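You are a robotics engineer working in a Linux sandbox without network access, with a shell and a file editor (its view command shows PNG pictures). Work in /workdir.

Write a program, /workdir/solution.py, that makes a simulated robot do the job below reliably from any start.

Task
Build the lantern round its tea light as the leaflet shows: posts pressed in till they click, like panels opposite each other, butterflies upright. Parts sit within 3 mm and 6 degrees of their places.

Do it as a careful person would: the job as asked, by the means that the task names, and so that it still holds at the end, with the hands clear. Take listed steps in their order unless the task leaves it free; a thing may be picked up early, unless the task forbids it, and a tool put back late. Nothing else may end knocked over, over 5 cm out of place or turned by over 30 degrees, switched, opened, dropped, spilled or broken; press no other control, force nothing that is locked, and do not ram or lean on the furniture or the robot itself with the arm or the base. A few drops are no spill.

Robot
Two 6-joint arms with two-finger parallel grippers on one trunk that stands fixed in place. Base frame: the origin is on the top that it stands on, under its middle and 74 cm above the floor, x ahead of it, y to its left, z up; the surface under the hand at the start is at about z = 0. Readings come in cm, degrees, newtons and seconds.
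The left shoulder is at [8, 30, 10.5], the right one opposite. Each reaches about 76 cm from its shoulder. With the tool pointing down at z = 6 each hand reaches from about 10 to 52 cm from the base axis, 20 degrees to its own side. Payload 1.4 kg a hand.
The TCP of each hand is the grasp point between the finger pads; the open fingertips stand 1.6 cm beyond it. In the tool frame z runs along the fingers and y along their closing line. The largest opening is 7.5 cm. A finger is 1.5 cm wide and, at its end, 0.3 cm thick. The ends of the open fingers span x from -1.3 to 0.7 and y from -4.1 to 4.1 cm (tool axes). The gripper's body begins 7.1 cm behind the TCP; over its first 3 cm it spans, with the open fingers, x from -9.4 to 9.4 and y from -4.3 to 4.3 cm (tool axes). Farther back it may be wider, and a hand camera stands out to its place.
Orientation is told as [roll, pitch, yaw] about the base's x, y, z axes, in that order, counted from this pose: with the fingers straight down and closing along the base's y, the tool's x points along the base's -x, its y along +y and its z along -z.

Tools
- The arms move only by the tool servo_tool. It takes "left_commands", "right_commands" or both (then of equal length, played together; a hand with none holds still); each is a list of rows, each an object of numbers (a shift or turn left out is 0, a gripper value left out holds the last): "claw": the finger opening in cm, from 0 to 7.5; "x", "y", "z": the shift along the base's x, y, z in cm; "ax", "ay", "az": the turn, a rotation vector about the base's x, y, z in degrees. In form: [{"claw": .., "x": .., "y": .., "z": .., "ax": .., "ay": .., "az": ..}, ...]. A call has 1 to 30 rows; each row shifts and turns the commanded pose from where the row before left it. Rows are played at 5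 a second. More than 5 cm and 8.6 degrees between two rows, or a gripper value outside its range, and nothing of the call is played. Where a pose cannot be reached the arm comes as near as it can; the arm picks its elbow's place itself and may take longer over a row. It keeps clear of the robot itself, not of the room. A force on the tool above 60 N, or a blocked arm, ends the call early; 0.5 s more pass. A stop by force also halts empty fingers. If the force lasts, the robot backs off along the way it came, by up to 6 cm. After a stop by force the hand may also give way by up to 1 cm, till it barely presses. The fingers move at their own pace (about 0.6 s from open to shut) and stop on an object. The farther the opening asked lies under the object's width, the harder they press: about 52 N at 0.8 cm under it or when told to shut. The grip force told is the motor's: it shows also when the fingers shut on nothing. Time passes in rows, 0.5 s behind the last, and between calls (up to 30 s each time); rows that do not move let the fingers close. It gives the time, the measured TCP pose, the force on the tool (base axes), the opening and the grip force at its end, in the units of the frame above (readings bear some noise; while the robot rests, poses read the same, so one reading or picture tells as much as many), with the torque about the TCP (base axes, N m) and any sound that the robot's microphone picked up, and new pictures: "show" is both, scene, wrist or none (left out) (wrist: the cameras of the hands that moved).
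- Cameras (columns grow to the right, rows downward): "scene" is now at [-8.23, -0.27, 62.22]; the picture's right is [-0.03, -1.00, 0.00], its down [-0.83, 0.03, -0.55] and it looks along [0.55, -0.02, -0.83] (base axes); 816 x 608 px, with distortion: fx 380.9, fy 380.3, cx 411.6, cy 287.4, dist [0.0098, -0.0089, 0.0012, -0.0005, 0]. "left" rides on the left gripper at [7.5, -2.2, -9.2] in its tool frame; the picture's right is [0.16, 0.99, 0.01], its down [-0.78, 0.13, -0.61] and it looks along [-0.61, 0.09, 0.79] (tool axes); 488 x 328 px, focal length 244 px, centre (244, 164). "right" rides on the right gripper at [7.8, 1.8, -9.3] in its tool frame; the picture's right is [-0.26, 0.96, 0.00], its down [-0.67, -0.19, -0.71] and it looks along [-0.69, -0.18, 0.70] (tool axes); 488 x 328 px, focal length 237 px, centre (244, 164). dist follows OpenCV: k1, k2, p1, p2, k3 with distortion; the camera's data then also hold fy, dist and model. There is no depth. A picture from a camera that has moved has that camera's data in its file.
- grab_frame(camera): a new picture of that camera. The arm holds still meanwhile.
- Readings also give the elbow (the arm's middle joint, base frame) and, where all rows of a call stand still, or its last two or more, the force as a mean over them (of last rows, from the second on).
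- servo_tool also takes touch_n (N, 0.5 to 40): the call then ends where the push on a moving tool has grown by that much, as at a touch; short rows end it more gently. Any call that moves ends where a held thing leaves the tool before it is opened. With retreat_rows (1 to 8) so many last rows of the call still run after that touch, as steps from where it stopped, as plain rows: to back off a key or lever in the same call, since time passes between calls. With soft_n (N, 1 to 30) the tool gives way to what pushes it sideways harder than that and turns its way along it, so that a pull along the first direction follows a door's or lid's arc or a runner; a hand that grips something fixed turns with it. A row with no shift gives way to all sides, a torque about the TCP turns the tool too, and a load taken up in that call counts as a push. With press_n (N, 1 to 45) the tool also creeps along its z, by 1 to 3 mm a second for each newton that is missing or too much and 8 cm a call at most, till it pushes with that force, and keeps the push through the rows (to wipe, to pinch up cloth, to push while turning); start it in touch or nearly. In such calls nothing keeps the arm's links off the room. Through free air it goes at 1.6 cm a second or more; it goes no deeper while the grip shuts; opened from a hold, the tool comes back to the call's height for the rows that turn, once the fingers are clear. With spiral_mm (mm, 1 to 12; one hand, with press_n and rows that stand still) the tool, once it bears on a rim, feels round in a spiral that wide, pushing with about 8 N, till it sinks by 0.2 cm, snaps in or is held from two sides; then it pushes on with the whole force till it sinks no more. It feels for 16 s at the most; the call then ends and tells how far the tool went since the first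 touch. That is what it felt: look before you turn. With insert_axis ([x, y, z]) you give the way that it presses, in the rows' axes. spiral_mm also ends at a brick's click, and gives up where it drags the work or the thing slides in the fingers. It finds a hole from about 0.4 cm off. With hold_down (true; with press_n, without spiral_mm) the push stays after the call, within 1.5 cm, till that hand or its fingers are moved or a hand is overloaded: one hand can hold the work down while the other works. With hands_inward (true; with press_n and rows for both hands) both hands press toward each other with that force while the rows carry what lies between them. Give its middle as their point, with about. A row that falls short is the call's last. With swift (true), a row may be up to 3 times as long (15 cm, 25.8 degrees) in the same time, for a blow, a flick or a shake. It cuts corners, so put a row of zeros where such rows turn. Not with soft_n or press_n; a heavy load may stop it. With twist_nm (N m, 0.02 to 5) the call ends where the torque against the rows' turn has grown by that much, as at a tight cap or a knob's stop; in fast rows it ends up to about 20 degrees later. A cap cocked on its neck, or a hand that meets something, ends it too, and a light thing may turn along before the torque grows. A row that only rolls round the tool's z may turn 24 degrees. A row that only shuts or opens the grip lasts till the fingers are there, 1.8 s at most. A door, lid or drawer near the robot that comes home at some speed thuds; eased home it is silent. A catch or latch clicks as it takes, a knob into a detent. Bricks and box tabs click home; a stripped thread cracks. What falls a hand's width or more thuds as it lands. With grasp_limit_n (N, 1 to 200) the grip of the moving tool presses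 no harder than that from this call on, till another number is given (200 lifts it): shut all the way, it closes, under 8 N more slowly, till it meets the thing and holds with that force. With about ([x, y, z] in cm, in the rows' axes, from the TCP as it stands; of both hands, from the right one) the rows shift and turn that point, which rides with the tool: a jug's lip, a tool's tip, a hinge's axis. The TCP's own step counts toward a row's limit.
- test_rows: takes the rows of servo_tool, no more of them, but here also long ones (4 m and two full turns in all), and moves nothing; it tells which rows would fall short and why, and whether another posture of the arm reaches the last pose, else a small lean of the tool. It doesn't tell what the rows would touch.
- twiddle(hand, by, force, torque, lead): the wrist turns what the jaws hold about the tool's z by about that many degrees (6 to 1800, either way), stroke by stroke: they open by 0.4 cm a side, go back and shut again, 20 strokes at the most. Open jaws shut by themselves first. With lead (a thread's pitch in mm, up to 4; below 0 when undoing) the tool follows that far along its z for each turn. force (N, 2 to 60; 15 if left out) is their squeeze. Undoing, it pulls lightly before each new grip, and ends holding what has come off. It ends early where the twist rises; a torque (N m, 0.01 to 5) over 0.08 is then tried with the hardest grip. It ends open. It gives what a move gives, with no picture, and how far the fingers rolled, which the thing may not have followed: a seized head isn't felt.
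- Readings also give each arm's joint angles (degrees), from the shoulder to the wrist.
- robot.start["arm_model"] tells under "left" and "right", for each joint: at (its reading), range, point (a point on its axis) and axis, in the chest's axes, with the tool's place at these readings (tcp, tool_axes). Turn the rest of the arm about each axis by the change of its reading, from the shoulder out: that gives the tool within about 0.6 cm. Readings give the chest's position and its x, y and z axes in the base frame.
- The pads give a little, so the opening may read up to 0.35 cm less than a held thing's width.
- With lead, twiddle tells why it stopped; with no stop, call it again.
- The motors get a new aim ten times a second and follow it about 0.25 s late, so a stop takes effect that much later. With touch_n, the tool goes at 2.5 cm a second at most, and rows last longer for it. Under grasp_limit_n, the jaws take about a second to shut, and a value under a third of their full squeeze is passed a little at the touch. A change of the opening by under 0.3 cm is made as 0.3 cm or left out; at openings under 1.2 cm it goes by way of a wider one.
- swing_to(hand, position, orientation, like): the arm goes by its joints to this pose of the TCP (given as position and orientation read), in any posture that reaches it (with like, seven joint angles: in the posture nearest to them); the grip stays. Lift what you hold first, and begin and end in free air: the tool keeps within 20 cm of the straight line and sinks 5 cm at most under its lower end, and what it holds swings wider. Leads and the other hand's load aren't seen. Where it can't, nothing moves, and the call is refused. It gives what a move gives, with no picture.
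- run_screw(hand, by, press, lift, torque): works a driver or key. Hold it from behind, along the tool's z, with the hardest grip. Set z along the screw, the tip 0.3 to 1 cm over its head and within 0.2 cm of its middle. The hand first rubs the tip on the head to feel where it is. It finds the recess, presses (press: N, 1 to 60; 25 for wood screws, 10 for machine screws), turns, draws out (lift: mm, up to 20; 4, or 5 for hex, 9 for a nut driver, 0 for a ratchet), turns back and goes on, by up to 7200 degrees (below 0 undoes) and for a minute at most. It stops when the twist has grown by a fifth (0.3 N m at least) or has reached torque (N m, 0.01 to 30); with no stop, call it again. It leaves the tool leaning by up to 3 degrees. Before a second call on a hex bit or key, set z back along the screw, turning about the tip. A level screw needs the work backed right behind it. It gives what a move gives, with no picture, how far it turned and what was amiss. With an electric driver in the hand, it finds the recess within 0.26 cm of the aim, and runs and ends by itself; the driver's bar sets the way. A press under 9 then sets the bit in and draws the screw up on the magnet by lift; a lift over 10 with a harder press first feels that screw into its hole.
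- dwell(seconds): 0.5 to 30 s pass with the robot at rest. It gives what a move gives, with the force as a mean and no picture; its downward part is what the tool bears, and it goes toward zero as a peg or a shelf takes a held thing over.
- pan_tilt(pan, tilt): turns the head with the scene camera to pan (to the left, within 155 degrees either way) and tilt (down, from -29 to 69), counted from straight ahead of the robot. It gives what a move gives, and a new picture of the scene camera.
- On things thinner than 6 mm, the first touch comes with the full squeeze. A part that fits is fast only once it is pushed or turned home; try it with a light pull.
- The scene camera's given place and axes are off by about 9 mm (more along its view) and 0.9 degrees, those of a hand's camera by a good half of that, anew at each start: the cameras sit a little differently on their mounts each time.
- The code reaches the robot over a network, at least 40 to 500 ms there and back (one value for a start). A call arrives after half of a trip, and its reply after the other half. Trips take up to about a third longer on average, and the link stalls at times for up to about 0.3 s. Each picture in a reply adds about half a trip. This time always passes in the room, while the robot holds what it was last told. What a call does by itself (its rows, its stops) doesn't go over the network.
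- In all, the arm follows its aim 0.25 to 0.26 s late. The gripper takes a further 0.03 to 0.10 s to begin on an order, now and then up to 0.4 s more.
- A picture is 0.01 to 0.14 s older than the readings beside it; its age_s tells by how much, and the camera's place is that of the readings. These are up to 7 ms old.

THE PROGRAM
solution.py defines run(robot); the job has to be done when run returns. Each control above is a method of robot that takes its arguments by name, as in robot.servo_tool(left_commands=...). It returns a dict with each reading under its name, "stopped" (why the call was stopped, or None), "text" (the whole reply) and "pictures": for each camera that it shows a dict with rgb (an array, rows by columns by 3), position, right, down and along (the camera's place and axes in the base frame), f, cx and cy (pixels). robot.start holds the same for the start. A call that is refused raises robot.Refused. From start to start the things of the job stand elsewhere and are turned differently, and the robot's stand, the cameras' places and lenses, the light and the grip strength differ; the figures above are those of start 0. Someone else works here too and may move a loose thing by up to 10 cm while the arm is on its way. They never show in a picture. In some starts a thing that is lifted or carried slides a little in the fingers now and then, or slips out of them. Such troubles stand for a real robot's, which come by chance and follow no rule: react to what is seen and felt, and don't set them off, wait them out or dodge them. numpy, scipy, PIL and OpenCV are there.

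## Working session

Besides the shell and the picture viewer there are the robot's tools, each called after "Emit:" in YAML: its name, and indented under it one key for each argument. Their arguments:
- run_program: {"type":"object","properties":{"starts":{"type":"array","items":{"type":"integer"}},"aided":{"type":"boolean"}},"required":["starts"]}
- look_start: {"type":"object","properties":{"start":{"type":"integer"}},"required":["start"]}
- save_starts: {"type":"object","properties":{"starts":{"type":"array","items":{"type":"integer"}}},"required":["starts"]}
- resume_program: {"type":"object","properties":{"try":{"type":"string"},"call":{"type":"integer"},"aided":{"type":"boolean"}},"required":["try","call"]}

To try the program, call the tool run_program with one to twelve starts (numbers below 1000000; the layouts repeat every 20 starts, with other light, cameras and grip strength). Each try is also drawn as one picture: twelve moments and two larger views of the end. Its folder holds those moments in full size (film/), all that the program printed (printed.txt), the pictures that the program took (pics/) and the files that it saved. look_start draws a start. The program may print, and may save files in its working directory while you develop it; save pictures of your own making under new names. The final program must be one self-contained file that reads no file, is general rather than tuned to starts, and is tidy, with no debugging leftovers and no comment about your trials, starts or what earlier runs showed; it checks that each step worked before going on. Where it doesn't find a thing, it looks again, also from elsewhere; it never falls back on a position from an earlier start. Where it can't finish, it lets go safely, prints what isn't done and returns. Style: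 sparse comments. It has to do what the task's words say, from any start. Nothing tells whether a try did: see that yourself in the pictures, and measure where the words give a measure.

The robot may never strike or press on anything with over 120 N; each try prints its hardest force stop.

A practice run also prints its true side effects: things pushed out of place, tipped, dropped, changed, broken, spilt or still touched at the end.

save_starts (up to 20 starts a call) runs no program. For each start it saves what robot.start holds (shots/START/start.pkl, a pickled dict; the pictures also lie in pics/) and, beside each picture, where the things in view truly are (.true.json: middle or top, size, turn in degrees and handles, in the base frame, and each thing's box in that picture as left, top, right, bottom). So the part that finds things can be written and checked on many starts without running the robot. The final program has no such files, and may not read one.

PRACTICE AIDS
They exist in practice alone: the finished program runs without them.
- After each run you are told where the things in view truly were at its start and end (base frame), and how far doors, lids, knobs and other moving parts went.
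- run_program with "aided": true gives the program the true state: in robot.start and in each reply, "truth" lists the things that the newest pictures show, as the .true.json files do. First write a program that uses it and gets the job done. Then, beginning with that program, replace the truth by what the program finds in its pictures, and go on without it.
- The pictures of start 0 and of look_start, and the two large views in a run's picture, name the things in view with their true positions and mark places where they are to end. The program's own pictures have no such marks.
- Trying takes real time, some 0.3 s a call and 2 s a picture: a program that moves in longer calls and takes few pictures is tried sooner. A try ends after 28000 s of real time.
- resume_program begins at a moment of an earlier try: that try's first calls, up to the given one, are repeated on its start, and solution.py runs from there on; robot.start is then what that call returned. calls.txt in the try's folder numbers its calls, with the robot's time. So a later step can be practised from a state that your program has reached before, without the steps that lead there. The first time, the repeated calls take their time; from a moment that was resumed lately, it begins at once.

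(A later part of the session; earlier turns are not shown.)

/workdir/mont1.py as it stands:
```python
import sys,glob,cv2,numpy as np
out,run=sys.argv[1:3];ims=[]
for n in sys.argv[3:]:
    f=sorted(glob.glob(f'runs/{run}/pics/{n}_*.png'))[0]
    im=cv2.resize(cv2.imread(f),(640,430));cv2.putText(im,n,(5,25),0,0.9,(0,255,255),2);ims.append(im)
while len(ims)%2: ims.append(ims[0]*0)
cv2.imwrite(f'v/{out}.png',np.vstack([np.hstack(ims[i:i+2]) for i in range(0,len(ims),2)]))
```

```bash
cd /workdir && ls runs/046_start181/pics | grep png | tr '\n' ' ' | cut -c1-4000 | grep -o '\(3[0-9][0-9]\)_[a-z]*' | tr '\n' ' '; cat src/arm.py
```

```text
300_right 302_right 309_right 311_right 320_right 324_right 329_left 331_left 334_left 336_left 338_left 343_left 348_left 349_scene 353_scene 356_left 357_scene 360_scene 363_left 365_left 372_left 379_left 384_left 390_left 393_left 398_left # ---------------------------------------------------------------- moving an arm

MAST = [([0, 0, 0], [5.7, 5.7, 4]), ([0, 0, 0], [4, 4, 11]), ([-8, 0, 30], [10, 4, 36])]


class Failed(Exception):
    """A step that did not work."""


@lru_cache(None)
def hand_points(*openings):
    points = []
    for z in (1.6, 1.0, 0.4, -0.3, -1.1, -2, -3, -4.2, -5.6):
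        back = -0.45 - 0.87 * (1.6 - z)
        thick = np.interp(z, [-5, -1.24, 1.6], [2.3, 0.73, 0.28])
        points += [[x, s * (opening / 2 + y), z] for x in np.linspace(back, 0.55, 2 + int(-back))
                   for y in (0, thick) for s in (1, -1) for opening in openings]
    return np.vstack([points, box_points([9.4, 4.3, 0], 1.5) - Z * 7.1,
                      box_points([10.2, 5, 1.2], 3.5) + [0.8, 0, -11.3]])


class Arm:
    """Drives one arm by its joints, allowing for their friction."""

    DRAG = np.array([0.35, 0.75, 0.9, 0.7, 0.7, 0.7])
    BREAKAWAY = np.array([1.2, 1.7, 1.9, 1.2, 1.0, 1.3])
    YIELD = np.array([0.45, 0.8, 0.8, 0.45, 0.45, 0.45])
    STIFFNESS = np.array([80.0, 80, 80, 10, 10, 10])
    SUBSETS = (np.arange(1, 64)[:, None] >> np.arange(6)) % 2 > 0

    def __init__(self, robot, hand, mat):
        self.robot, self.hand, self.side, self.mat = robot, hand, SIDE[hand], mat
        read = read_pose(robot.start, hand)
        self.lens = View(robot.grab_frame(camera=hand)["pictures"][hand])
        self.model = Calibration(self.side, inv(read) @ self.lens.told)
        self.q = self.aim = inverse(self.side, read)
        self.lead = np.outer([-1, 1], self.DRAG)
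        self.breakaway = np.outer([1, 1], self.BREAKAWAY)
        self.claw = 7.5
        self.load = np.zeros((0, 3))
        self.offers = None
        self.drift = np.inf
        self.refused = []
        self.heard = ""
        self.note(robot.start)

    @property
    def tool(self):
        return self.model.tool(self.q)

    @property
    def parking(self):
        return self.model.stand @ tool_pose([26, 44 * self.side, 17], 30 * self.side, 12)

    @property
    def parked(self):
        return self.model.joints(self.parking)

    @property
    def mast(self):
        return [(self.model.stand @ shift(at), half) for at, half in MAST]

    @property
    def clicked(self):
        return "snap" in self.heard or "click" in self.heard

    @property
    def slack(self):
        """The command that leaves every joint where it is."""
        return self.q + self.lead.mean(0)

    def bearing(self, point):
        return np.degrees(np.arctan2(point[1] - 30 * self.side, point[0] - 6))

    def rates(self, point, q=None):
        """How a point of the tool moves and turns with each joint."""
        q = self.q if q is None else q
        return (carry(self.model.tool(q)[:3, :3] @ point) @ np.kron(np.eye(2), self.model.stand[:3, :3])
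                @ jacobian(self.side, q + self.model.x[:6]))

    def frames(self, points, margin):
        """Whether points given in the tool's frame fall within the hand camera's picture."""
        self.lens.T = self.model.mount
        return self.lens.inside(self.lens.project(points), margin).all()

    def note(self, reply, way=()):
        q = inverse(self.side, read_pose(reply, self.hand))
        q = np.delete(reply[self.hand + "_joint angles"], 2) if q is None else q
        for step in np.diff([self.q, *way[:-1], q], axis=0):
            self.model.moved(step)
        self.q, self.reply = q, reply
        self.opening = reply[self.hand + "_opening"]
        self.force = np.array(reply.get(self.hand + "_mean force", reply[self.hand + "_force"]))
        self.heard += reply["text"].lower()

    def play(self, aims, way=(), **options):
        """Plays joint commands, a row each (more where one is too long); tells whether all ran."""
        rows, steps = [], []
        for a, b in zip([self.aim, *aims], aims):
            g = gap(forward(self.side, b), forward(self.side, a))
            n = int(max(norm(g[:3]) / 4.5, norm(g[3:]) / 8)) + 1
            between = np.linspace(a, b, n + 1)
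            for p, q in zip(between, between[1:]):
                g = gap(forward(self.side, q), forward(self.side, p))
                rows.append(dict(zip(("x", "y", "z", "ax", "ay", "az", "claw"), map(float, [*g, self.claw]))))
                steps.append(q)
        for k in range(0, len(rows), 30):
            reply = self.robot.servo_tool(**{self.hand + "_commands": rows[k:k + 30]}, **options)
            short = re.search(r"out of reach.*?row (\d+)", reply["text"])
            if reply["stopped"] or short:
                trace("STOP", reply["stopped"], short and reply["text"][short.start():][:170])
                self.note(reply)
                self.aim = self.q if reply["stopped"] else [self.aim, *steps[k:]][int(short[1]) - 1]
                self.refused += [self.q] * bool(short)
                self.drift = np.inf
                return False
            self.aim = steps[k:k + 30][-1]
            self.drift += 1
        self.note(reply, way)
        return True

    def follow(self, way):
        """Goes through the joint angles, each joint's command leading by what its friction takes."""
        way = np.array(way)
        speed = np.diff([self.q, *way], axis=0)
        sense = np.clip(speed / 0.05, -1, 1) * (np.ptp([self.q, *way], axis=0) > 0.25)
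        aims = way + self.lead.mean(0) + sense * np.diff(self.lead, axis=0)[0] / 2
        if not self.play([*aims, aims[-1]], way):
            return False
        last = speed[-4:]
        for j in np.nonzero((np.abs(last.sum(0)) > 1.5) & (np.abs(sense[-4:].mean(0)) > 0.99))[0]:
            k = int(last[-1, j] > 0)
            self.lead[k, j] += 0.3 * np.clip(self.aim[j] - self.q[j] - self.lead[k, j], -0.5, 0.5)
        return True

    def anchor(self):
        """Resets the robot's command, which drifts from aim call by call; for free air only."""
        T = forward(self.side, self.aim)
        angles = Rotation.from_matrix(T[:3, :3] @ DOWN).as_euler("xyz", degrees=True)
        with suppress(self.robot.Refused):
            self.note(self.robot.swing_to(hand=self.hand, position=T[:3, 3].tolist(), orientation=angles.tolist(),
                                          like=np.insert(self.aim, 2, 0).tolist()))
            self.drift = 0

    def room(self, q, boxes, openings=(), laden=True):
        """The least distance between the boxes and the arm with its load."""
        places, _, T = chain(self.side, q + self.model.x[:6])
        hand = np.vstack([hand_points(*openings or [round(max(self.opening, self.claw), 1)])] + [self.load] * laden)
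        points = apply(T, hand)
        limbs = np.vstack([np.linspace(places[2], places[3], 7), places[4], apply(T, [-4.4, 0, -12.5])])
        far = clearance(apply(self.model.stand, np.vstack([points, limbs])), boxes)
        far[len(points):] -= 4.5
        trunk = np.vstack([np.linspace(places[1], places[2], 12)[:-2], places[0] - Z * 3, places[0] - Z * 8])
        body, camera = points[hand[:, 0] < 1.5], apply(T, self.model.told_mount[:3, 3] + [0.3, 0, -2.8])
        return min(far.min(), norm(body[:, None] - trunk).min() - 5.7, norm(camera - trunk).min() - 6.9)

    def boxes(self, q=None, opening=None):
        q, half = self.q if q is None else q, (self.opening if opening is None else opening) / 2
        places, turns, T = chain(self.side, q + self.model.offsets(q))
        boxes = [(T @ shift([0.5, 0, -10]), [10, 4.5, 3]), (T @ shift([-4.4, 0, -15]), [3.5, 3.5, 5]),
                 (T @ pose(rot(Y * 41), [-2.7, 0, -3.3]), [1.5, half + 0.8, 5.2]),
                 (T @ shift([-1.5, 0, -4.8]), [2.1, half + 2.3, 2.4]), (shift(places[0] - Z * 3), [4.3, 4.3, 7.5])]
        for a, b in zip(places[1:4], places[2:5]):
            axes = np.array([unit(b - a), turns[1], np.cross(unit(b - a), turns[1])]).T
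            boxes.append((pose(axes, (a + b) / 2), [norm(b - a) / 2 + 3, 4, 5]))
        return [(self.model.stand @ T, np.add(half, 0.5)) for T, half in boxes]

    def spaced(self, stops):
        way = []
        for a, b in zip(stops, stops[1:]):
            g = np.abs(jacobian(self.side, (a + b) / 2) @ (b - a))
            n = int(max(norm(g[:3]) / 2.0, norm(g[3:]) / 6, np.abs(b - a).max() / 6)) + 1
            way += list(np.linspace(a, b, n + 1)[1:])
        return way

    def route(self, goal, boxes):
        """The shortest of some raised and drawn-in ways that keeps clear of the boxes."""
        ends = [self.room(q, boxes) for q in (self.q, goal)]
        tips = [forward(self.side, q)[:3, 3] for q in (self.q, goal)]
        lifts = [[0, -up - back, 1.2 * back, min(up, 18) * bool(len(self.load)) - 0.3 * back, 0, 0]
                 for up in (0, 6, 13, 22, 34) for back in (0, 12, 25, -15)]
        raised = [np.minimum(q + np.array(lifts), np.maximum(q, HIGH - 2.5)) for q in (self.q, goal)]
        ways = [[self.q, a, b, goal] for a, b in product(*raised)]
        ways.sort(key=lambda w: np.abs(np.diff(w, axis=0))[:, 1:3].sum() + norm(w[1] - w[0]) + norm(w[3] - w[2]))
        best = (-99.0, None)
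        for stops in ways:
            if min(map(joint_room, stops[1:3])) < min(2, joint_room(self.q), joint_room(goal)):
                continue
            way, worst = self.spaced([q for q, p in zip(stops, [None] + stops) if p is None or norm(q - p) > 0]), 0.0
            for q in way:
                tip = forward(self.side, q)[:3, 3]
                need = min(2.0, *(end - 0.3 + 0.1 * norm(tip - p) for end, p in zip(ends, tips)))
                worst = min(worst, self.room(q, boxes) - need)
                if worst < best[0]:
                    break
            if worst >= 0:
                return way
            best = max(best, (worst, way), key=first)
        if best[0] < -1.0:
            raise Failed(f"the {self.hand} arm has no clear way")
        return best[1]

    def reach(self, T):
        q = None if T is None else self.model.joints(T)
        if joint_room(q) < 0.5:
            raise Failed(f"a pose is out of the {self.hand} arm's reach")
        return q

    def travel(self, T, boxes):
        if self.drift > 20:
            self.anchor()
        goal = self.reach(T)
        way = [self.q] + self.route(goal, boxes)
        easing = [goal + (way[-2] - goal) * share for share in (0.45, 0.15, 0)]
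        if not self.follow(way[1:-1] + easing):
            raise Failed(f"the {self.hand} arm was stopped on its way")

    def line(self, T, step=0.6):
        start = self.tool
        g = gap(T, start)
        n = int(max(norm(g[:3]) / step, norm(g[3:]) / 3)) + 2
        offset = self.q - self.reach(start) if joint_room(self.q) > 1 else 0
        return self.follow([self.reach(nudge(start, g * k / n)) + offset for k in range(1, n + 1)])

    def rise(self, height):
        """Goes straight up, or by the shoulder alone where the wrist cannot follow; tells whether it went straight."""
        higher = shift(Z * height) @ self.tool
        straight = joint_room(self.model.joints(higher)) > 1
        if straight:
            self.line(higher)
        else:
            angle = min(height / abs(self.rates(np.zeros(3))[2, 1]), 5, self.q[1] - LOW[1] - 2)
            self.follow(np.linspace(self.q, self.q - np.eye(6)[1] * angle, 5)[1:])
        return straight

    def tap(self, dq):
        """Moves joints by a fraction of a degree, with a brief push that just breaks them loose."""
        before, rest, at = self.q, self.slack, ((dq > 0).astype(int), np.arange(6))
        dq = np.clip(dq, -0.8, 0.8)
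        push = np.sign(dq) * self.breakaway[at] + dq / self.YIELD
        if not self.play([rest, rest + push, rest + dq, rest + dq]):
            return False
        went = (self.q - before) * np.sign(dq)
        short = np.where(went < 0.025, np.abs(dq) + 0.08, np.abs(dq) - went) * (dq != 0)
        self.breakaway[at] = np.clip(self.breakaway[at] + 0.5 * short / self.YIELD, 0.4, 3.0)
        return True

    def trim(self, T, point, leeway):
        """Taps till the tool's point is as at T, within the leeway (3 shifts, 3 turns)."""
        def expected_miss(dq):
            scatter = 0.08 * self.YIELD * (dq != 0) + 0.15 * np.abs(dq)
            return np.sum((miss - J @ dq) ** 2) + np.sum((J * scatter) ** 2)

        for _ in range(14):
            miss = gap(T @ shift(point), self.tool @ shift(point)) / leeway
            J = self.rates(point) / np.array(leeway)[:, None]
            plans = [np.linalg.solve((J * s).T @ (J * s) + 0.3 * np.eye(6), (J * s).T @ miss) for s in self.SUBSETS]
            if np.abs(miss).max() < 1 or not self.tap(min(plans, key=expected_miss)):
                return

    def nod(self, angles):
        """Moves the shoulder alone, so that friction holds the other joints exactly where they are."""
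        rest = self.slack
        return self.play([rest + np.eye(6)[1] * angle for angle in angles])

    def beyond(self, q, point, force):
        """The command with which the tool's point, held up at q, pushes straight down with that force."""
        torque = -np.degrees(self.rates(point, q)[2]) / 100 * force
        return q + self.lead.mean(0) + np.degrees(torque / self.STIFFNESS)

    def hampered(self, T, point):
        """How far a hard push at T would take the command beyond what the robot allows."""
        aim = self.beyond(self.model.joints(T), point, 48)
        return max(0, 0.5 - self.room(aim, self.mast, [1], False), -joint_room(aim) / 3)

    def bear(self, q, point, force):
        aim = np.clip(q - self.q + self.beyond(self.q, point, force), LOW + 0.3, HIGH - 0.3)
        trace_push(self, force)
        return self.play([*np.linspace(self.aim, aim, 4)[1:], aim, aim])

    def relax(self):
        self.play(list(np.linspace(self.aim, self.slack, 4)[1:]))

    def grip(self, opening, force=200):
        self.claw = opening
        self.play([self.slack] * 7, grasp_limit_n=force)

    def look(self, landmark=None):
        self.play([self.slack], show="wrist")
        view = View(self.reply["pictures"][self.hand])
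        if not self.model.ready and not len(self.load):
            self.model.see_fingers(view, self.opening)
        view.T, view.tool = self.model.mount, np.eye(4)
        view.hidden = hand_mask(view, self.opening)
        self.model.place(view, self.q, self.mat, landmark)
        trace_view(self, view)
        return view
```

```bash
cd /workdir && python3 mont1.py a 046_start181 336 338 343 348 349 353
```

```text
(no output)
```

View /workdir/v/a.png

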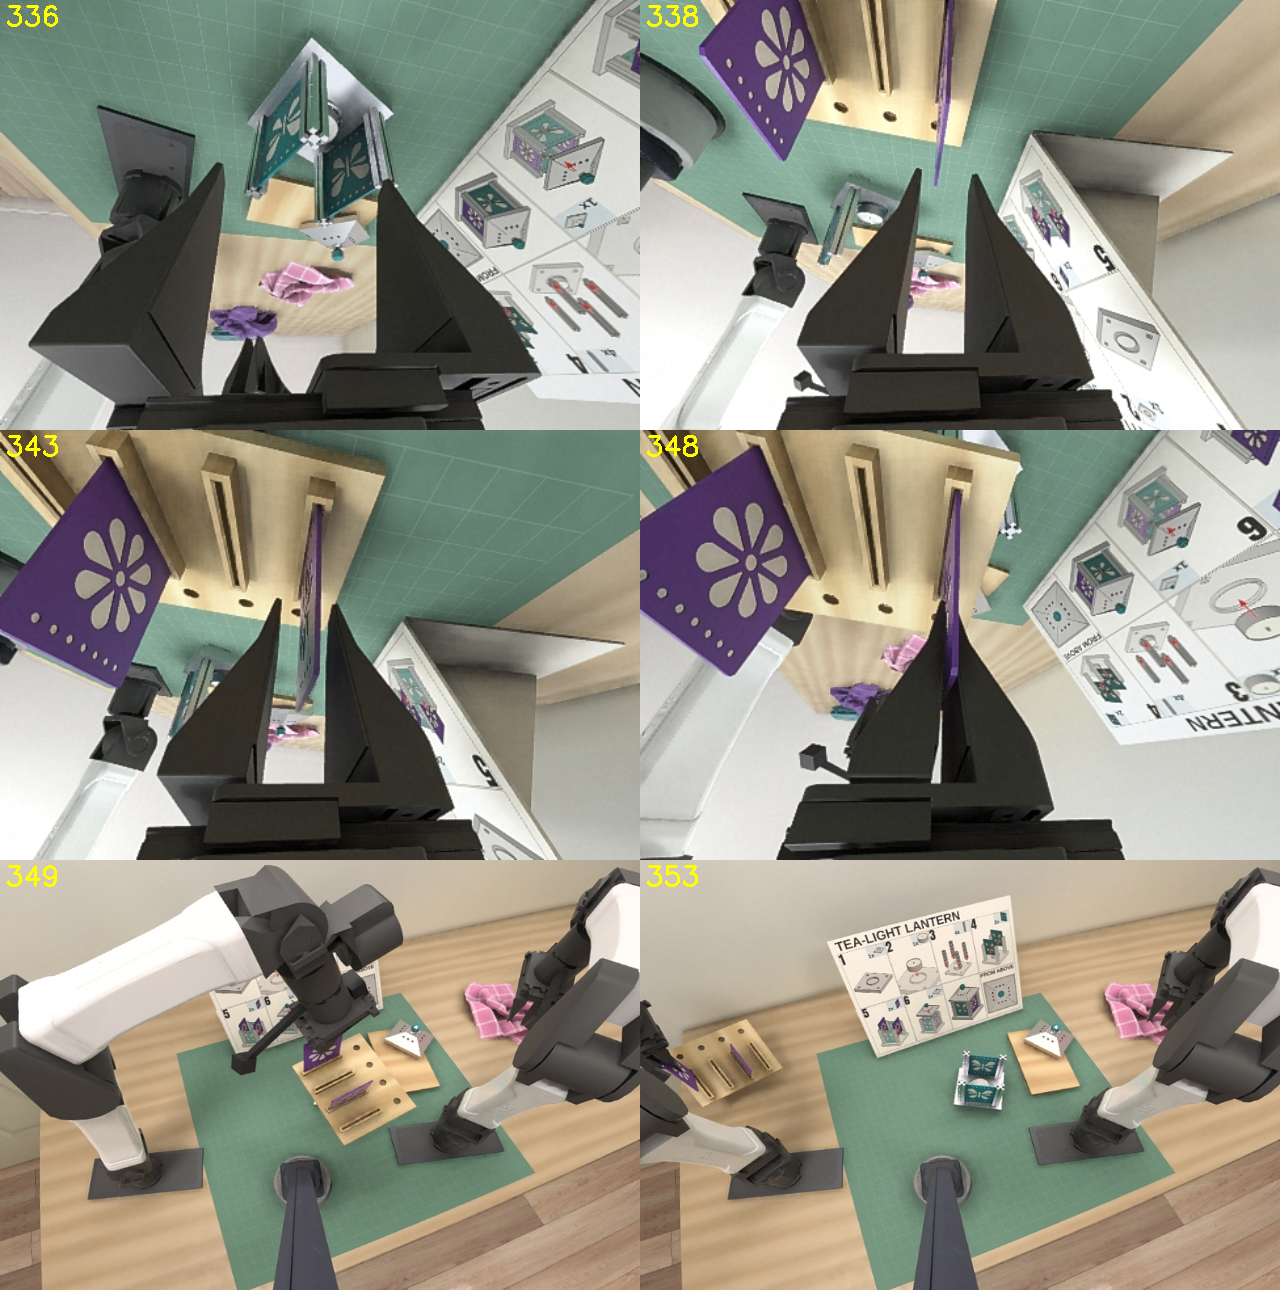

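```bash
cd /workdir && cat src/things.py
```

```text
# ---------------------------------------------------------------- the things of the kit

BASE_TOP, SOCKET = 1.41, 3.64
POST_LENGTH, POST_HALF = 9.6, 0.648
PEG_LENGTH, PEG_HALF = 0.89, 0.36
POST_TOP = BASE_TOP + POST_LENGTH - PEG_LENGTH
PANEL_HALF = np.array([3.3, 0.1, 4.125])
EAVES, KNOB = 4.52, 0.95
PAD = np.array([-0.25, 0, 0.5])
TIP = np.array([0, 0, 1.6])


def quartered(edges):
    return np.vstack([apply(turned(yaw), edges) for yaw in (0, 90, 180, 270)])


def pinch(at, lean, pad=PAD):
    """The tool's pose in which this point of its fingers is at that place."""
    return tool_pose(at, 0, lean) @ shift(-pad)


class Thing:
    """A rigid thing at pose T, k times its nominal size, with the parts that stand in it.

    Its solids are boxes (middle, half sizes). It is searched for at its turns, in steps of one cell;
    spread tells how far (3 shifts, 3 turns) a fit may then move it.
    """

    solids = ()
    turns, cell = (0,), 0.2
    spread = (0.5, 0.5, 0.002, 0.01, 0.01, 4)

    def __init__(self, T, k=1.0):
        self.T, self.k = T, k
        self.parts = []

    def edges(self, eye):
        """Pairs of a picture's feature and the edges that show in it, in the thing's frame."""
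        return []

    def marks(self, eye):
        """Pairs of a feature and of points (brighter, darker) that tell the thing from afar."""
        marks = []
        for feature, edges in self.edges(eye):
            pairs = []
            for a, b, c in edges:
                across = unit(c - a - unit(b - a) * ((c - a) @ unit(b - a))) * 1.6 * self.cell
                n = min(8, int(norm(b - a) / (5 * self.cell)) + 1)
                pairs += [[p + across, p - across] for p in np.linspace(a, b, 2 * n + 1)[1::2]]
            marks.append((feature, np.array(pairs)))
        return marks

    def boxes(self, margin=0.0, T=None):
        T = self.T if T is None else T
        return [(T @ shift(np.multiply(at, self.k)), np.multiply(half, self.k) + margin) for at, half in self.solids]

    def move(self, T):
        for part in self.parts:
            part.T = T @ inv(self.T) @ part.T
        self.T = T

    def scan(self, view, span, turns=None, count=1, T=None, tilts=((0, 0),)):
        """Slides and turns the thing about T; gives the best scores with their poses."""
        T, turns = self.T if T is None else T, turns or self.turns
        poses = [pose(rot([*tilt, 0]) @ rot(Z * turn) @ T[:3, :3], T[:3, 3]) for turn in turns for tilt in tilts]
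        marks = [[(feature, pair) for feature, pairs in self.marks(apply(inv(P), view.eye) / self.k)
                  for pair in apply(P, pairs * self.k) - T[:3, 3]] for P in poses]
        n = int(span / self.cell)
        rim = 2 + int(max(np.abs(pair[:, :2]).max() for row in marks for _, pair in row) / self.cell)
        cells = np.stack(np.mgrid[-n - rim:n + rim + 1, -n - rim:n + rim + 1], -1) @ [X, Y]

        @lru_cache(None)
        def plane(feature, level):
            uv = view.project(T[:3, 3] + (cells + Z * level) * self.cell)
            clear = view.inside(uv) & (sample(view.hidden, uv) < 0.5)
            return np.where(clear, sample(getattr(view, feature), uv), np.nan)

        def patch(feature, offset):
            i, j, level = np.round(offset / self.cell).astype(int)
            return plane(feature, level)[rim + i:rim + i + 2 * n + 1, rim + j:rim + j + 2 * n + 1]

        scores = np.zeros((len(poses), 2 * n + 1, 2 * n + 1), np.float32)
        for index, row in enumerate(marks):
            for feature, (bright, dark) in row:
                step = np.nan_to_num(patch(feature, bright) - patch(feature, dark), copy=False)
                scores[index] += step / (np.abs(step) + 20)
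            scores[index] /= len(row)
        best, found = scores.max(0), []
        for _ in range(count):
            i, j = np.unravel_index(np.argmax(best), best.shape)
            found.append((best[i, j], shift(cells[rim + i, rim + j] * self.cell) @ poses[scores[:, i, j].argmax()]))
            cv2.circle(best, (int(j), int(i)), 12, -1, -1)
        return found

    def fit(self, views, T, hiding=(), spread=None, reaches=(4, 3, 2, 1.5, 1.5), pivot=(0, 0, 0), scaling=1e-5):
        """Draws the thing's edges, begun at T, onto the pictures; the result holds the pose T and size k."""
        def place(x):
            return T @ shift(pivot) @ pose(rot(x[3:6]), x[:3]) @ inv(shift(pivot))

        def hiders(x):
            own = [box for part in self.parts for box in part.boxes(-0.03, place(x) @ inv(self.T) @ part.T)]
            return [*hiding, *self.boxes(-0.08, place(x)), *own]

        sights = [Sight(view, lambda x, edges=edges: apply(place(x), edges * x[6]), getattr(view, feature), hiders)
                  for view in views for feature, edges in self.edges(apply(inv(T), view.eye) / self.k)]
        fit = Fit(sights, np.r_[np.zeros(6), self.k], [*(spread or self.spread), scaling], reaches)
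        fit.T, fit.k = place(fit.x), fit.x[6]
        return fit


class Leaflet(Thing):
    name = "leaflet"
    turns, cell, likely = range(-40, 41, 2), 0.5, 0.42
    LEAN = pose(rot(Y * 29.5), 0)
    RIM = [[0, 20.2, 14], [0, 20.2, 0], [0, 0, 0], [0, -20.2, 0], [0, -20.2, 14]]

    def edges(self, eye):
        edges = apply(self.LEAN, outline(self.RIM)[:4])
        return [("blue", edges), ("grey", edges)]

    def boxes(self, margin=0.0, T=None):
        return [((self.T if T is None else T) @ self.LEAN @ shift([5, 0, 15]), np.array([5, 22, 15]) + margin)]


class Lantern(Thing):
    name = "base"
    solids = [([0, 0, BASE_TOP / 2], [5, 5, BASE_TOP / 2])]
    turns, level, likely = range(-44, 46, 4), 0, 0.3

    def edges(self, eye):
        posts = [inv(self.T) @ part.T for part in self.parts if isinstance(part, Post)]
        sockets = [outline(CORNERS * 0.39 + corner * SOCKET + Z * BASE_TOP, -1) for corner in CORNERS
                   if all(corner @ T[:3, 3] < SOCKET for T in posts)]
        edges = [("pale", np.vstack([outline(CORNERS * 5 + Z * BASE_TOP), *sockets]))]
        if eye[2] > POST_TOP + 7:
            edges += [("blue", apply(pose(T[:3, :3], T[:3, 3] / self.k), Post.TOP)) for T in posts]
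        return edges

    def mimics(self, thing, T):
        """Whether what looks like a fallen post at T is only the bright strip along the base's rim."""
        ends = apply(inv(self.T) @ T, np.outer([4.4, -4.4], X) * self.k)[:, :2]
        return isinstance(thing, LyingPost) and norm(np.abs(ends) - 4.4 * self.k).max() < 0.9


class Rack(Thing):
    name = "rack"
    solids = [([0, 0, 0.6], [6.72, 8.44, 0.6]), ([-2.32, 0, 1.7], [3.9, 6.7, 0.5])]
    turns, cell, level, likely = range(0, 360, 4), 0.3, 0, 0.42
    ROWS = (-6.05, -2.02, 2.02, 6.05)

    def edges(self, eye):
        return [("wood", silhouette(eye, block(*self.solids[0])))]

    def rows(self, kind):
        if not self.parts:
            return self.ROWS
        return [(inv(self.T) @ part.T)[1, 3] / self.k for part in self.parts if isinstance(part, kind)]

    def marks(self, eye):
        dyed = [[[x, y, 8.8], [4.56, y + x / 4, 1.2]] for y in self.rows(Panel) for x in (-5.1, -3.2, -1.4, 0.5)]
        tops = [[[4.56, y, 9.96], [4.56 + x, y, 9.96]] for y in self.rows(Post) for x in (-1.2, 1.2)]
        stocked = [(feature, np.array(pairs)) for feature, pairs in (("dyed", dyed), ("blue", tops)) if pairs]
        return super().marks(eye) + stocked

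    def stock(self, view):
        """Notes its posts and panels; the two most teal of these are the butterfly panels."""
        slots = [self.T @ shift(np.array([-2.32, y, 9.3]) * self.k) for y in self.ROWS]
        band = np.linspace([-2.4, 0, -0.8], [2.4, 0, -0.8], 15)
        slots.sort(key=lambda T: np.median(sample(view.tint[..., 0], view.project(apply(T, band)))))
        self.parts = [Panel(T, self.k, colour) for T, colour in zip(slots, ("purple", "purple", "teal", "teal"))]
        self.parts += [Post(self.T @ shift(np.array([4.56, y, 9.96]) * self.k), self.k) for y in self.ROWS]


class Part(Thing):
    """A thing to be built in; T is at the middle of its top.

    It meets its seat's mouth at rise above the seat, is dipped in by dip, and is in once it has sunk by bite.
    It is aimed within leeway, and may be off by slides in the fingers and by play in its seat.
    While it is held, the camera looks at its cue, or past it through windows (shares of the picture's width).
    """

    likeness, lookalikes = (0, 90, 180, 270), (0,)
    span, tilts, reaches, needed = 1.3, ((0, 0),), (4, 3, 2, 1.5, 1.5), 0.6
    squeeze, lift, glides, slants = 200, 2.5, (0,), (0,)
    cue, windows, afar = np.zeros(3), (), 30
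    leeway = (0.04, 0.04, 0.1, 0.4, 0.4, 0.4)
    ASKEW = (0.5, 0.5, 0.2, 4, 4, 4)

    def __init__(self, T, k):
        super().__init__(T, k)
        self.sighting = self.origin = self.lying = None
        self.clicked = False

    @property
    def foot(self):
        return shift(-Z * self.height * self.k)

    @property
    def alike(self):
        """The turns of its frame that leave it as it is."""
        return [turned(yaw) for yaw in self.likeness]

    def leaning(self, slant):
        """The turn of its frame that tips it sideways on its foot."""
        return self.foot @ pose(rot(X * slant), 0) @ inv(self.foot)

    def outline(self):
        return np.vstack([apply(T, box_points(half, 1.6)) for T, half in self.boxes(T=np.eye(4))])

    def held(self):
        """The model by which the hand's camera sees it between the fingers."""
        return self

    def pad(self, view, T):
        return apply(inv(T) @ view.tool, PAD)

    def swung(self, view, T):
        pad = self.pad(view, T)
        return [T @ shift(pad) @ pose(rot(Y * angle), 0) @ shift(-pad) for angle in range(-15, 16)]

    def slips(self, view):
        """Groups of poses that it may have slipped to, each after how much better they must fit to be believed."""
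        return [(0.025, [T @ shift([slant * slide, 0, slide]) for T in self.swung(view, self.T)
                         for slide in np.arange(-2.1, 0.5, 0.15) for slant in (-0.25, 0, 0.25)])]

    def in_hand(self, view, hiding):
        """Fits it as it hangs between the pads, where it may have slid or swung from T."""
        def fitted(T):
            return self.fit([view], T, hiding, self.slides, pivot=self.pad(view, T))

        sights = [Sight(view, lambda T, edges=edges: apply(T, edges * self.k), blur(getattr(view, feature), 1.2))
                  for feature, edges in self.edges(apply(inv(self.T), view.eye) / self.k)]
        for sight in sights:
            sight.lay(self.T)
        best = fitted(self.T)
        for doubt, poses in self.slips(view):
            if best.share + doubt < 1:
                poses.sort(key=lambda T: -sum(sight.support(T).sum() for sight in sights))
                moved = best_fit(map(fitted, poses[:3]))
                trace("slips", doubt, best.share, moved.share)
                best = moved if moved.share > best.share + doubt else best
        return best

    def convinces(self, fit, view):
        return fit.share > self.needed and fit.count >= 15

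    def plausible(self, view, T, hiding):
        """Whether a place that the search has turned up is worth a closer look."""
        return True

    def spot(self, view, span, hiding):
        """Finds the part near where it is thought to be; tells whether it did."""
        likeliest = self.scan(view, span, tilts=self.tilts)[0][1]
        starts = [likeliest @ turned(yaw) for yaw in self.lookalikes] + [self.T]
        fit = best_fit(self.fit([view], T, hiding, reaches=self.reaches) for T in starts)
        trace("spot", self.name, fit.share, fit.count, gap(fit.T, self.T))
        if not self.convinces(fit, view):
            return False
        self.T = min((fit.T @ turn for turn in self.alike), key=lambda T: norm(gap(T, self.T)))
        return True

    def confirm(self, view, hiding):
        """Tells whether the part is still where it was seen; with that earlier view, its distance is measured too."""
        before = self.T[:3, 3]
        if not self.spot(view, 1.3, hiding):
            return False
        if self.sighting:
            ray = unit(self.T[:3, 3] - view.eye)
            slant, off = np.cross([ray, before - self.T[:3, 3]], unit(before - self.sighting.eye))
            crossing = shift(ray * (slant @ off) / (slant @ slant + 0.01)) @ self.T
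            fit = self.fit([self.sighting, view], crossing, hiding, (0.5, 0.5, 0.6, *self.spread[3:]), self.reaches)
            trace("stereo", fit.share, norm(slant), gap(crossing, self.T)[:3], gap(fit.T, self.T))
            self.sighting = view
            if fit.share > 0.65:
                self.T = fit.T
        return True


class Post(Part):
    name = "post"
    solids = [([0, 0, -POST_LENGTH / 2], [POST_HALF, POST_HALF, POST_LENGTH / 2])]
    turns, cell, level, likely = range(0, 90, 9), 0.07, POST_LENGTH, 0.66
    spread, reaches = (0.3, 0.3, 0.002, 0.01, 0.01, 6), (2.5, 2, 1.5, 1.5)
    height, width, opening, lift = POST_LENGTH, 1.28, 2.8, 4.0
    rise, dip, bite = PEG_LENGTH, 0.45, 0.25
    cue = -Z * 11
    leeway = (0.035, 0.035, 0.1, 0.6, 0.6, 0.8)
    play = (0.2, 0.2, 0.05, 0.01, 0.01, 3)
    TOP = quartered([[[0.64, 0.27, 0], [0.64, 0.64, 0], [0.3, 0.3, 0]],
                     [[0.27, 0.64, 0], [0.64, 0.64, 0], [0.3, 0.3, 0]],
                     [[0.3, 0.27, 0], [0.64, 0.27, 0], [0.6, 0.6, 0]],
                     [[0.27, 0.3, 0], [0.27, 0.64, 0], [0.6, 0.6, 0]],
                     [[0.3, -0.27, 0], [0.3, 0.27, 0], [0, 0, 0]]])

    def edges(self, eye):
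        return [("blue", self.TOP)] + (self.flanks(eye) if self.sighting else [])

    def marks(self, eye):
        return super().marks(eye)[:1]

    def flanks(self, eye):
        edges = silhouette(eye, block(-Z * 3.5, [POST_HALF, POST_HALF, 3.5]))
        return [("colour", edges[edges[:, 0, 2] != edges[:, 1, 2]])]

    def confirm(self, view, hiding):
        flanks = PostFlanks(self.T, self.k)
        return super().confirm(view, hiding) or flanks.fit([view], self.T, hiding, reaches=(1.5,)).share > 0.6

    def held(self):
        return HeldPost(self.T, self.k)

    def fallen(self):
        return LyingPost(self)

    def grips(self):
        """Poses of the tool in the part's frame, each after its cost."""
        return [(abs(lean - 15) / 15 + (3 - depth) / 1.5, pinch(-Z * depth, lean))
                for lean in (5, 15, 22, 30, 38) for depth in (3, 2.2)]


class PostFlanks(Post):
    spread = (0.03, 0.03, 0.002, 0.3, 0.3, 0.5)

    def edges(self, eye):
        return self.flanks(eye)


class HeldPost(Post):
    solids = ()
    slides = (0.05, 0.04, 0.02, 0.4, 0.5, 0.5)

    def edges(self, eye):
        o, p, end, neck = POST_HALF, PEG_HALF, -POST_LENGTH, PEG_LENGTH - POST_LENGTH
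        back = -X if abs(eye[1]) > 1.5 * o else Z
        lines = [([o, o, neck] + 1.3 * back, [o, o, neck], Y), ([o, o, neck], [o, p + 0.1, neck], -Z),
                 ([p, p, end] + 0.4 * back, [p, p, end], Y), ([p, p, end], [p, -p, end], -Z),
                 ([p, -p, end], [p, -p, end + 0.4], -Y), ([o, -0.26, neck], [o, -o, neck], -Z),
                 ([o, -o, neck], [o, -o, neck + 1.5], -Y)]
        rounded = np.array([[a, b, a + 0.1 * out] for a, b, out in lines]) - X * 0.05
        return [("pale", rounded * [*np.sign(eye[:2]), 1])]

    def slide(self, view):
        """How far it has slid up from T, told by where the dark line of its groove ends."""
        near = np.sign(apply(inv(self.T), view.eye))
        z = np.arange(self.pad(view, self.T)[2] - 1.5, 2, 0.02)
        lines = [[POST_HALF * near[0], y * near[1], 0] for y in (-0.42, 0.02, 0.42)] + z[:, None, None] * Z
        light = sample(view.light, view.project(apply(self.T, lines * self.k)))
        groove = np.clip(light[:, ::2] - light[:, 1:2], -0.1, 0.1).mean(1)
        return z[np.argmax(np.cumsum(groove - 0.04))] * self.k + 0.04

    def slips(self, view):
        return [(0.2, self.swung(view, self.T))]


class Panel(Part):
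    """It may enter its grooves at a slant; where the hand has no room to follow, it glides down the last of them."""

    solids, likeness = [(-Z * PANEL_HALF, PANEL_HALF)], (0, 180)
    turns, cell = range(-8, 9, 2), 0.1
    spread = (0.3, 0.3, 0.002, 3, 0.01, 3)
    height, width, opening, lift = 2 * PANEL_HALF[2], 0.2, 2.3, 4.2
    rise, dip, bite = POST_TOP - BASE_TOP, 0.7, 0.5
    glides, slants = (0, 0.7, 1.4, 2.1, 2.8, 3.5), (0, 2, -2, 4, -4, 6, -6, 8, -8)
    cue = np.array([-3.6, 0, -8.9])
    play = (0.04, 0.2, 0.3, 1, 0.3, 2)
    RIM = np.vstack([s * np.array([[3.3, 0, 3.9], [3.08, 0, 4.125], [-3.08, 0, 4.125], [-3.3, 0, 3.9]])
                     for s in (1, -1)]) - Z * PANEL_HALF

    def __init__(self, T, k, colour):
        super().__init__(T, k)
        self.colour, self.name = colour, colour + " panel"

    def edges(self, eye):
        return [(self.colour, silhouette(eye, np.vstack([self.RIM + Y * 0.1, self.RIM - Y * 0.1])))]

    def held(self):
        return HeldPanel(self.T, self.k, self.colour)

    def fallen(self):
        return LyingPanel(self)

    def grips(self):
        return [(abs(lean - 10) / 15 + abs(depth - 3.2) / 2 + abs(along) / 3, pinch([along, 0, -depth], lean))
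                for lean, depth, along in product((2, 10, 16, 22, 29, 36, 44), (2.2, 3.2, 4.4), (-2.2, -1.2, 0))]


class HeldPanel(Panel):
    """Seen edge-on, its face mirrors the surroundings; the near rim and its bright upper chamfer stand out."""

    solids = ()
    slides = (0.07, 0.04, 0.2, 0.4, 0.3, 0.5)

    def edges(self, eye):
        foot, knee, top = self.RIM[[7, 0, 1]] * [np.sign(eye[0]), 1, 1]
        sides = [[foot + Y * y, knee + Y * y, foot] for y in (0.1, -0.1)]
        tip, *chamfer = [[a + Y * 0.1, a - Y * 0.1, b] for a, b in ((foot, knee), (knee, top), (top, knee))]
        return super().edges(eye) + [(self.colour, np.array(sides + [tip] * 16)), ("blue", np.array(chamfer * 5))]

    def slips(self, view):
        """With its foot hidden in the grooves, it is apt to look swung."""
        slid = [self.T @ shift(Z * z) for z in np.arange(-2.4, 1.5, 0.06)]
        dipped = (self.T @ self.foot)[2, 3] < POST_TOP * self.k - 0.2
        return [(0.025, slid), (0.15 if dipped else 0.05, [swung for T in slid for swung in self.swung(view, T)])]


class TeaLight(Part):
    name = "tea light"
    solids, likeness = [([0, 0, -0.75], [1.5, 1.5, 0.75])], range(0, 360, 6)
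    level, likely, span = 2.5, 0.58, 3
    spread = (0.5, 0.5, 0.6, 0.01, 0.01, 0.01)
    height, width, opening, squeeze = 1.5, 3.6, 5.2, 8
    rise, dip, bite = 0.5, 0.4, 0.12
    windows, afar = (0.5,), 16
    leeway = (0.05, 0.05, 0.12, 1, 1, 5)
    slides = (0.1, 0.04, 0.1, 0.4, 2, 0.01)
    play = (0.2, 0.2, 0.2, 0.01, 0.01, 3)
    RIM = outline(circle(1.79, -0.07, 20))

    def edges(self, eye):
        return [("blue", self.RIM)]

    def marks(self, eye):
        rim = super().marks(eye)[0][1]
        wall = [[0.5 * p * [1, 1, 0], p] for p in circle(1.8, -0.8) if unit(p[:2]) @ unit(eye[:2]) > 0.3]
        return [("blue", rim), ("grey", rim[::2]), ("pale", np.vstack([rim * [[0.4], [1.05]], wall, wall]))]

    def convinces(self, fit, view):
        """From close by, the dark wick tells it from the base's empty ring, and that it is the right way up."""
        middle = sample(view.light, view.project(apply(fit.T, box_points([0.45, 0.45, 0], 0.06))))
        far = norm((view.tool - fit.T)[:3, 3]) > 4.5
        return super().convinces(fit, view) and (far or np.median(middle) - middle.min() > 0.045)

    def held(self):
        return ShadedTeaLight(self.T, self.k)

    def grips(self):
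        return [(abs(lean - 3) / 8, pinch(-Z * self.k, lean, TIP))
                for lean in (-37, -31, -24, -16, -7, 3, 12, 22, 30, 35, 39, 42)]


class ShadedTeaLight(TeaLight):
    def edges(self, eye):
        return [("colour", self.RIM)]


class Roof(Part):
    name = "roof"
    solids = [([0, 0, -4.93], [4.71, 4.71, 0.42]), ([0, 0, -4], [3.1, 3.1, 0.55]),
              ([0, 0, -2.9], [1.44, 1.44, 0.53]), ([0, 0, -1.1], [0.95, 0.95, 1.1])]
    turns, level, likely, span = range(0, 90, 6), 6.36, 0.42, 3
    tilts = [(a, b) for a in range(-10, 11, 5) for b in range(-10, 11, 5) if a * a + b * b < 150]
    spread, reaches = (0.5, 0.5, 0.7, 4, 4, 4), (7, 5, 4, 3, 2, 1.5)
    height, width, opening = 5.36, 1.85, 3.8
    rise, dip, bite = 0.74, 0.55, 0.33
    windows = (0.15, 0.85)
    leeway = (0.04, 0.04, 0.12, 0.5, 0.5, 0.5)
    slides = (0.2, 0.1, 0.2, 2, 3, 2)
    play = spread
    SLOPE = unit([3.265, 0, -2.15])
    DOTS = np.array([[2.59, y, 1.396 - EAVES] for y in (-1.15, 0, 1.15)])

    def edges(self, eye):
        eaves, top, ring = CORNERS * 4.71 - Z * EAVES, CORNERS * 1.445 + Z * (2.15 - EAVES), circle(0.25, 0, 8)
        dots = np.vstack([outline(dot + ring[:, :1] * self.SLOPE + ring[:, 1:2] * Y, -1) for dot in self.DOTS])
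        frame = np.vstack([outline(eaves), outline(top), np.stack([eaves, top, 0 * top], 1)])
        return [("colour", frame), ("pale", quartered(dots))]

    def marks(self, eye):
        side = unit(np.cross(eye, Z))
        disc = circle(1, 0, 12)[:, :2] @ [side, unit(np.cross(eye, side))]
        knob = np.stack([0.45 * disc, 1.45 * disc], 1) - Z * KNOB
        eaves = quartered([[[4.1, y, 0.4 - EAVES], [5.5, y, -EAVES]] for y in (-3.3, -1.1, 1.1, 3.3)])
        dots = quartered([[dot + 0.65 * s * self.SLOPE, dot] for dot in self.DOTS for s in (1, -1)])
        marks = [("teal", knob), ("pale", knob[:, ::-1]), ("grey", eaves)]
        return marks + [("pale", dots)] if norm(eye) < 45 else marks

    def grips(self):
        return [(abs(lean - 10) / 10, pinch(-Z * KNOB * self.k, lean)) for lean in (-8, 2, 10, 18, 27, 36)]


class Lying(Part):
    """A part that has fallen over; z is normal to its upper face, and x points to its top."""

    likeness, lookalikes = (0,), (0, 180)
    turns, cell = range(0, 180, 6), 0.25
    spread, reaches = (0.6, 0.6, 0.8, 10, 10, 6), (8, 6, 4, 3, 2, 1.5)

    def __init__(self, part):
        super().__init__(shift(part.T[:3, 3]), part.k)
        self.part, self.name, self.origin = part, "fallen " + part.name, self.T

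    @property
    def standing(self):
        """The part's own frame in this one."""
        return pose(self.AXES, np.array([self.part.height / 2, 0, -self.height / 2]) * self.k)

    def grips(self):
        return [(abs(lean) / 12 + (x + 2.9), upright([x, 0, 0.3 - self.height], yaw) @ pinch([0, 0, 0], lean, TIP))
                for lean, x, yaw in product((-20, -10, 0, 10, 20, 30), (-2.9, -2.2, -1.5, 0.5, 2.8), (0, 180))]

    def odd_grips(self, boxes):
        """Grips that only serve to get it out from among the boxes."""
        return []


class LyingPost(Lying):
    solids = [(-Z * POST_HALF, [POST_LENGTH / 2, POST_HALF, POST_HALF])]
    level, likely, needed = 2.3, 0.4, 0.8
    tilts = [(0, 0), (12, 0), (-12, 0), (0, 12), (0, -12)]
    spread = (0.6, 0.6, 0.8, 2, 8, 6)
    height, width, opening = 2 * POST_HALF, Post.width, 3.1
    topward = np.zeros(3)
    AXES = np.array([-Z, Y, X]).T
    ENDS = np.array([[[[s * x, y, 0] for y in (-0.45, 0, 0.45)] for x in np.linspace(4.05, 4.6, 6)] for s in (1, -1)])

    def edges(self, eye):
        end, neck = POST_LENGTH / 2, PEG_LENGTH - POST_LENGTH / 2
        face = outline([[neck, -POST_HALF, 0], [end, -POST_HALF, 0], [end, POST_HALF, 0], [neck, POST_HALF, 0]])[:3]
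        peg = outline([[neck, PEG_HALF, 0], [-end, PEG_HALF, 0], [-end, -PEG_HALF, 0], [neck, -PEG_HALF, 0]])[:3]
        return [("blue", np.vstack([face, face[1:2], face[1:2]] + [peg + Z * (PEG_HALF - POST_HALF)] * 3))]

    def marks(self, eye):
        sides = [[[x, 0.4 * s, 0], [x, 1.3 * s, -0.6]] for x in np.linspace(-4, 4, 6) for s in (1, -1)]
        ends = [[[4.3 * s, y, 0], [5.6 * s, y, -0.6]] for y in (-0.3, 0.3) for s in (1, -1)]
        return [(feature, np.array(sides + ends)) for feature in ("blue", "grey")]

    def odd_grips(self, boxes):
        """Rolled and skewed ones; fingers that close askew turn it, and that takes room."""
        grips = []
        for x, skew in product((-3.2, 0, 4), (0, 25, -25)):
            at = upright(X * x, skew)
            hemmed = max(0, -clearance(apply(self.T @ at @ shift(-X * x), self.outline()), boxes).min())
            for lean, roll, yaw in product(range(-30, 31, 15), (0, 14, -14, 26, -26), (0, 180)):
                tips = at @ pose(rot(X * roll) @ rot(Z * yaw), Z * (0.3 + abs(roll) / 50 - self.height))
                effort = np.abs([lean / 15, roll / 10, skew / 12, x / 3, 10 * hemmed]).sum()
                grips.append((effort, tips @ pinch([0, 0, 0], lean, TIP)))
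        return grips

    def plausible(self, view, T, hiding):
        fits = [self.fit([view], T @ turned(yaw), hiding, reaches=self.reaches) for yaw in self.lookalikes]
        return self.convinces(best_fit(fits), view)

    def spot(self, view, span, hiding):
        """Its peg is bright in the middle, and its grooved top at the sides; the latest views count the most."""
        found = super().spot(view, span, hiding)
        ends = apply(self.T, self.ENDS * self.k)
        if found and view.shows(ends).all() and not behind(view.eye, ends.reshape(-1, 3), hiding).any():
            top, peg = sample(view.light, view.project(ends)).mean(1) @ [1, -2, 1]
            self.topward = 0.7 * self.topward + (top - peg) * self.T[:3, 0]
        if self.topward @ self.T[:3, 0] < 0:
            self.T = self.T @ turned(180)
        return found


class LyingPanel(Lying):
    solids = [(-Z * 0.1, PANEL_HALF[[2, 0, 1]])]
    level, likely = 1.2, 0.45
    tilts = [(a, b) for a in range(-51, 52, 17) for b in range(-51, 52, 17) if a * a + b * b < 3000]
    height, width, opening, squeeze = 0.2, 2 * PANEL_HALF[0], 7.5, 15
    AXES = np.array([Y, Z, X]).T
    DOTS = np.array([[x, 0.78 * n, 0] for x in (3.3, -3.3) for n in range(-3, 4)])
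    WINGS = [outline(circle(radius, 0) + [x, y, 0])[:8] * [1, s, 1]
             for x, y, radius in ((1.55, 1.72, 0.8), (-1.5, 1.36, 0.6)) for s in (1, -1)]

    def __init__(self, part):
        super().__init__(part)
        self.likeness, self.motif = ((0,), self.WINGS) if part.colour == "teal" else ((0, 180), [])

    def edges(self, eye):
        white = [outline(circle(0.17, 0, 4) + dot) for dot in self.DOTS] + self.motif
        return [(self.part.colour, outline(CORNERS * PANEL_HALF[[2, 0, 1]])), ("pale", np.vstack(white))]

    def marks(self, eye):
        rim = np.array([[3.7, y, 0] for y in (-2.4, 0, 2.4)] + [[x, 2.9, 0] for x in (-3, -1, 1, 3)])
        rim = np.stack([rim, rim + np.array([X] * 3 + [Y] * 4)], 1)
        motif = np.array([[[2.7, 2.6 * s, 0], [1.45, 1.45 * s, 0]] for s in (1, -1)])
        dots = np.stack([self.DOTS, self.DOTS * [0.86, 1, 1]], 1)
        marks = [(self.part.colour, np.vstack([rim, -rim, motif, -motif]))]
        return marks + [("pale", dots[::2])] if norm(eye) < 28 else marks
```

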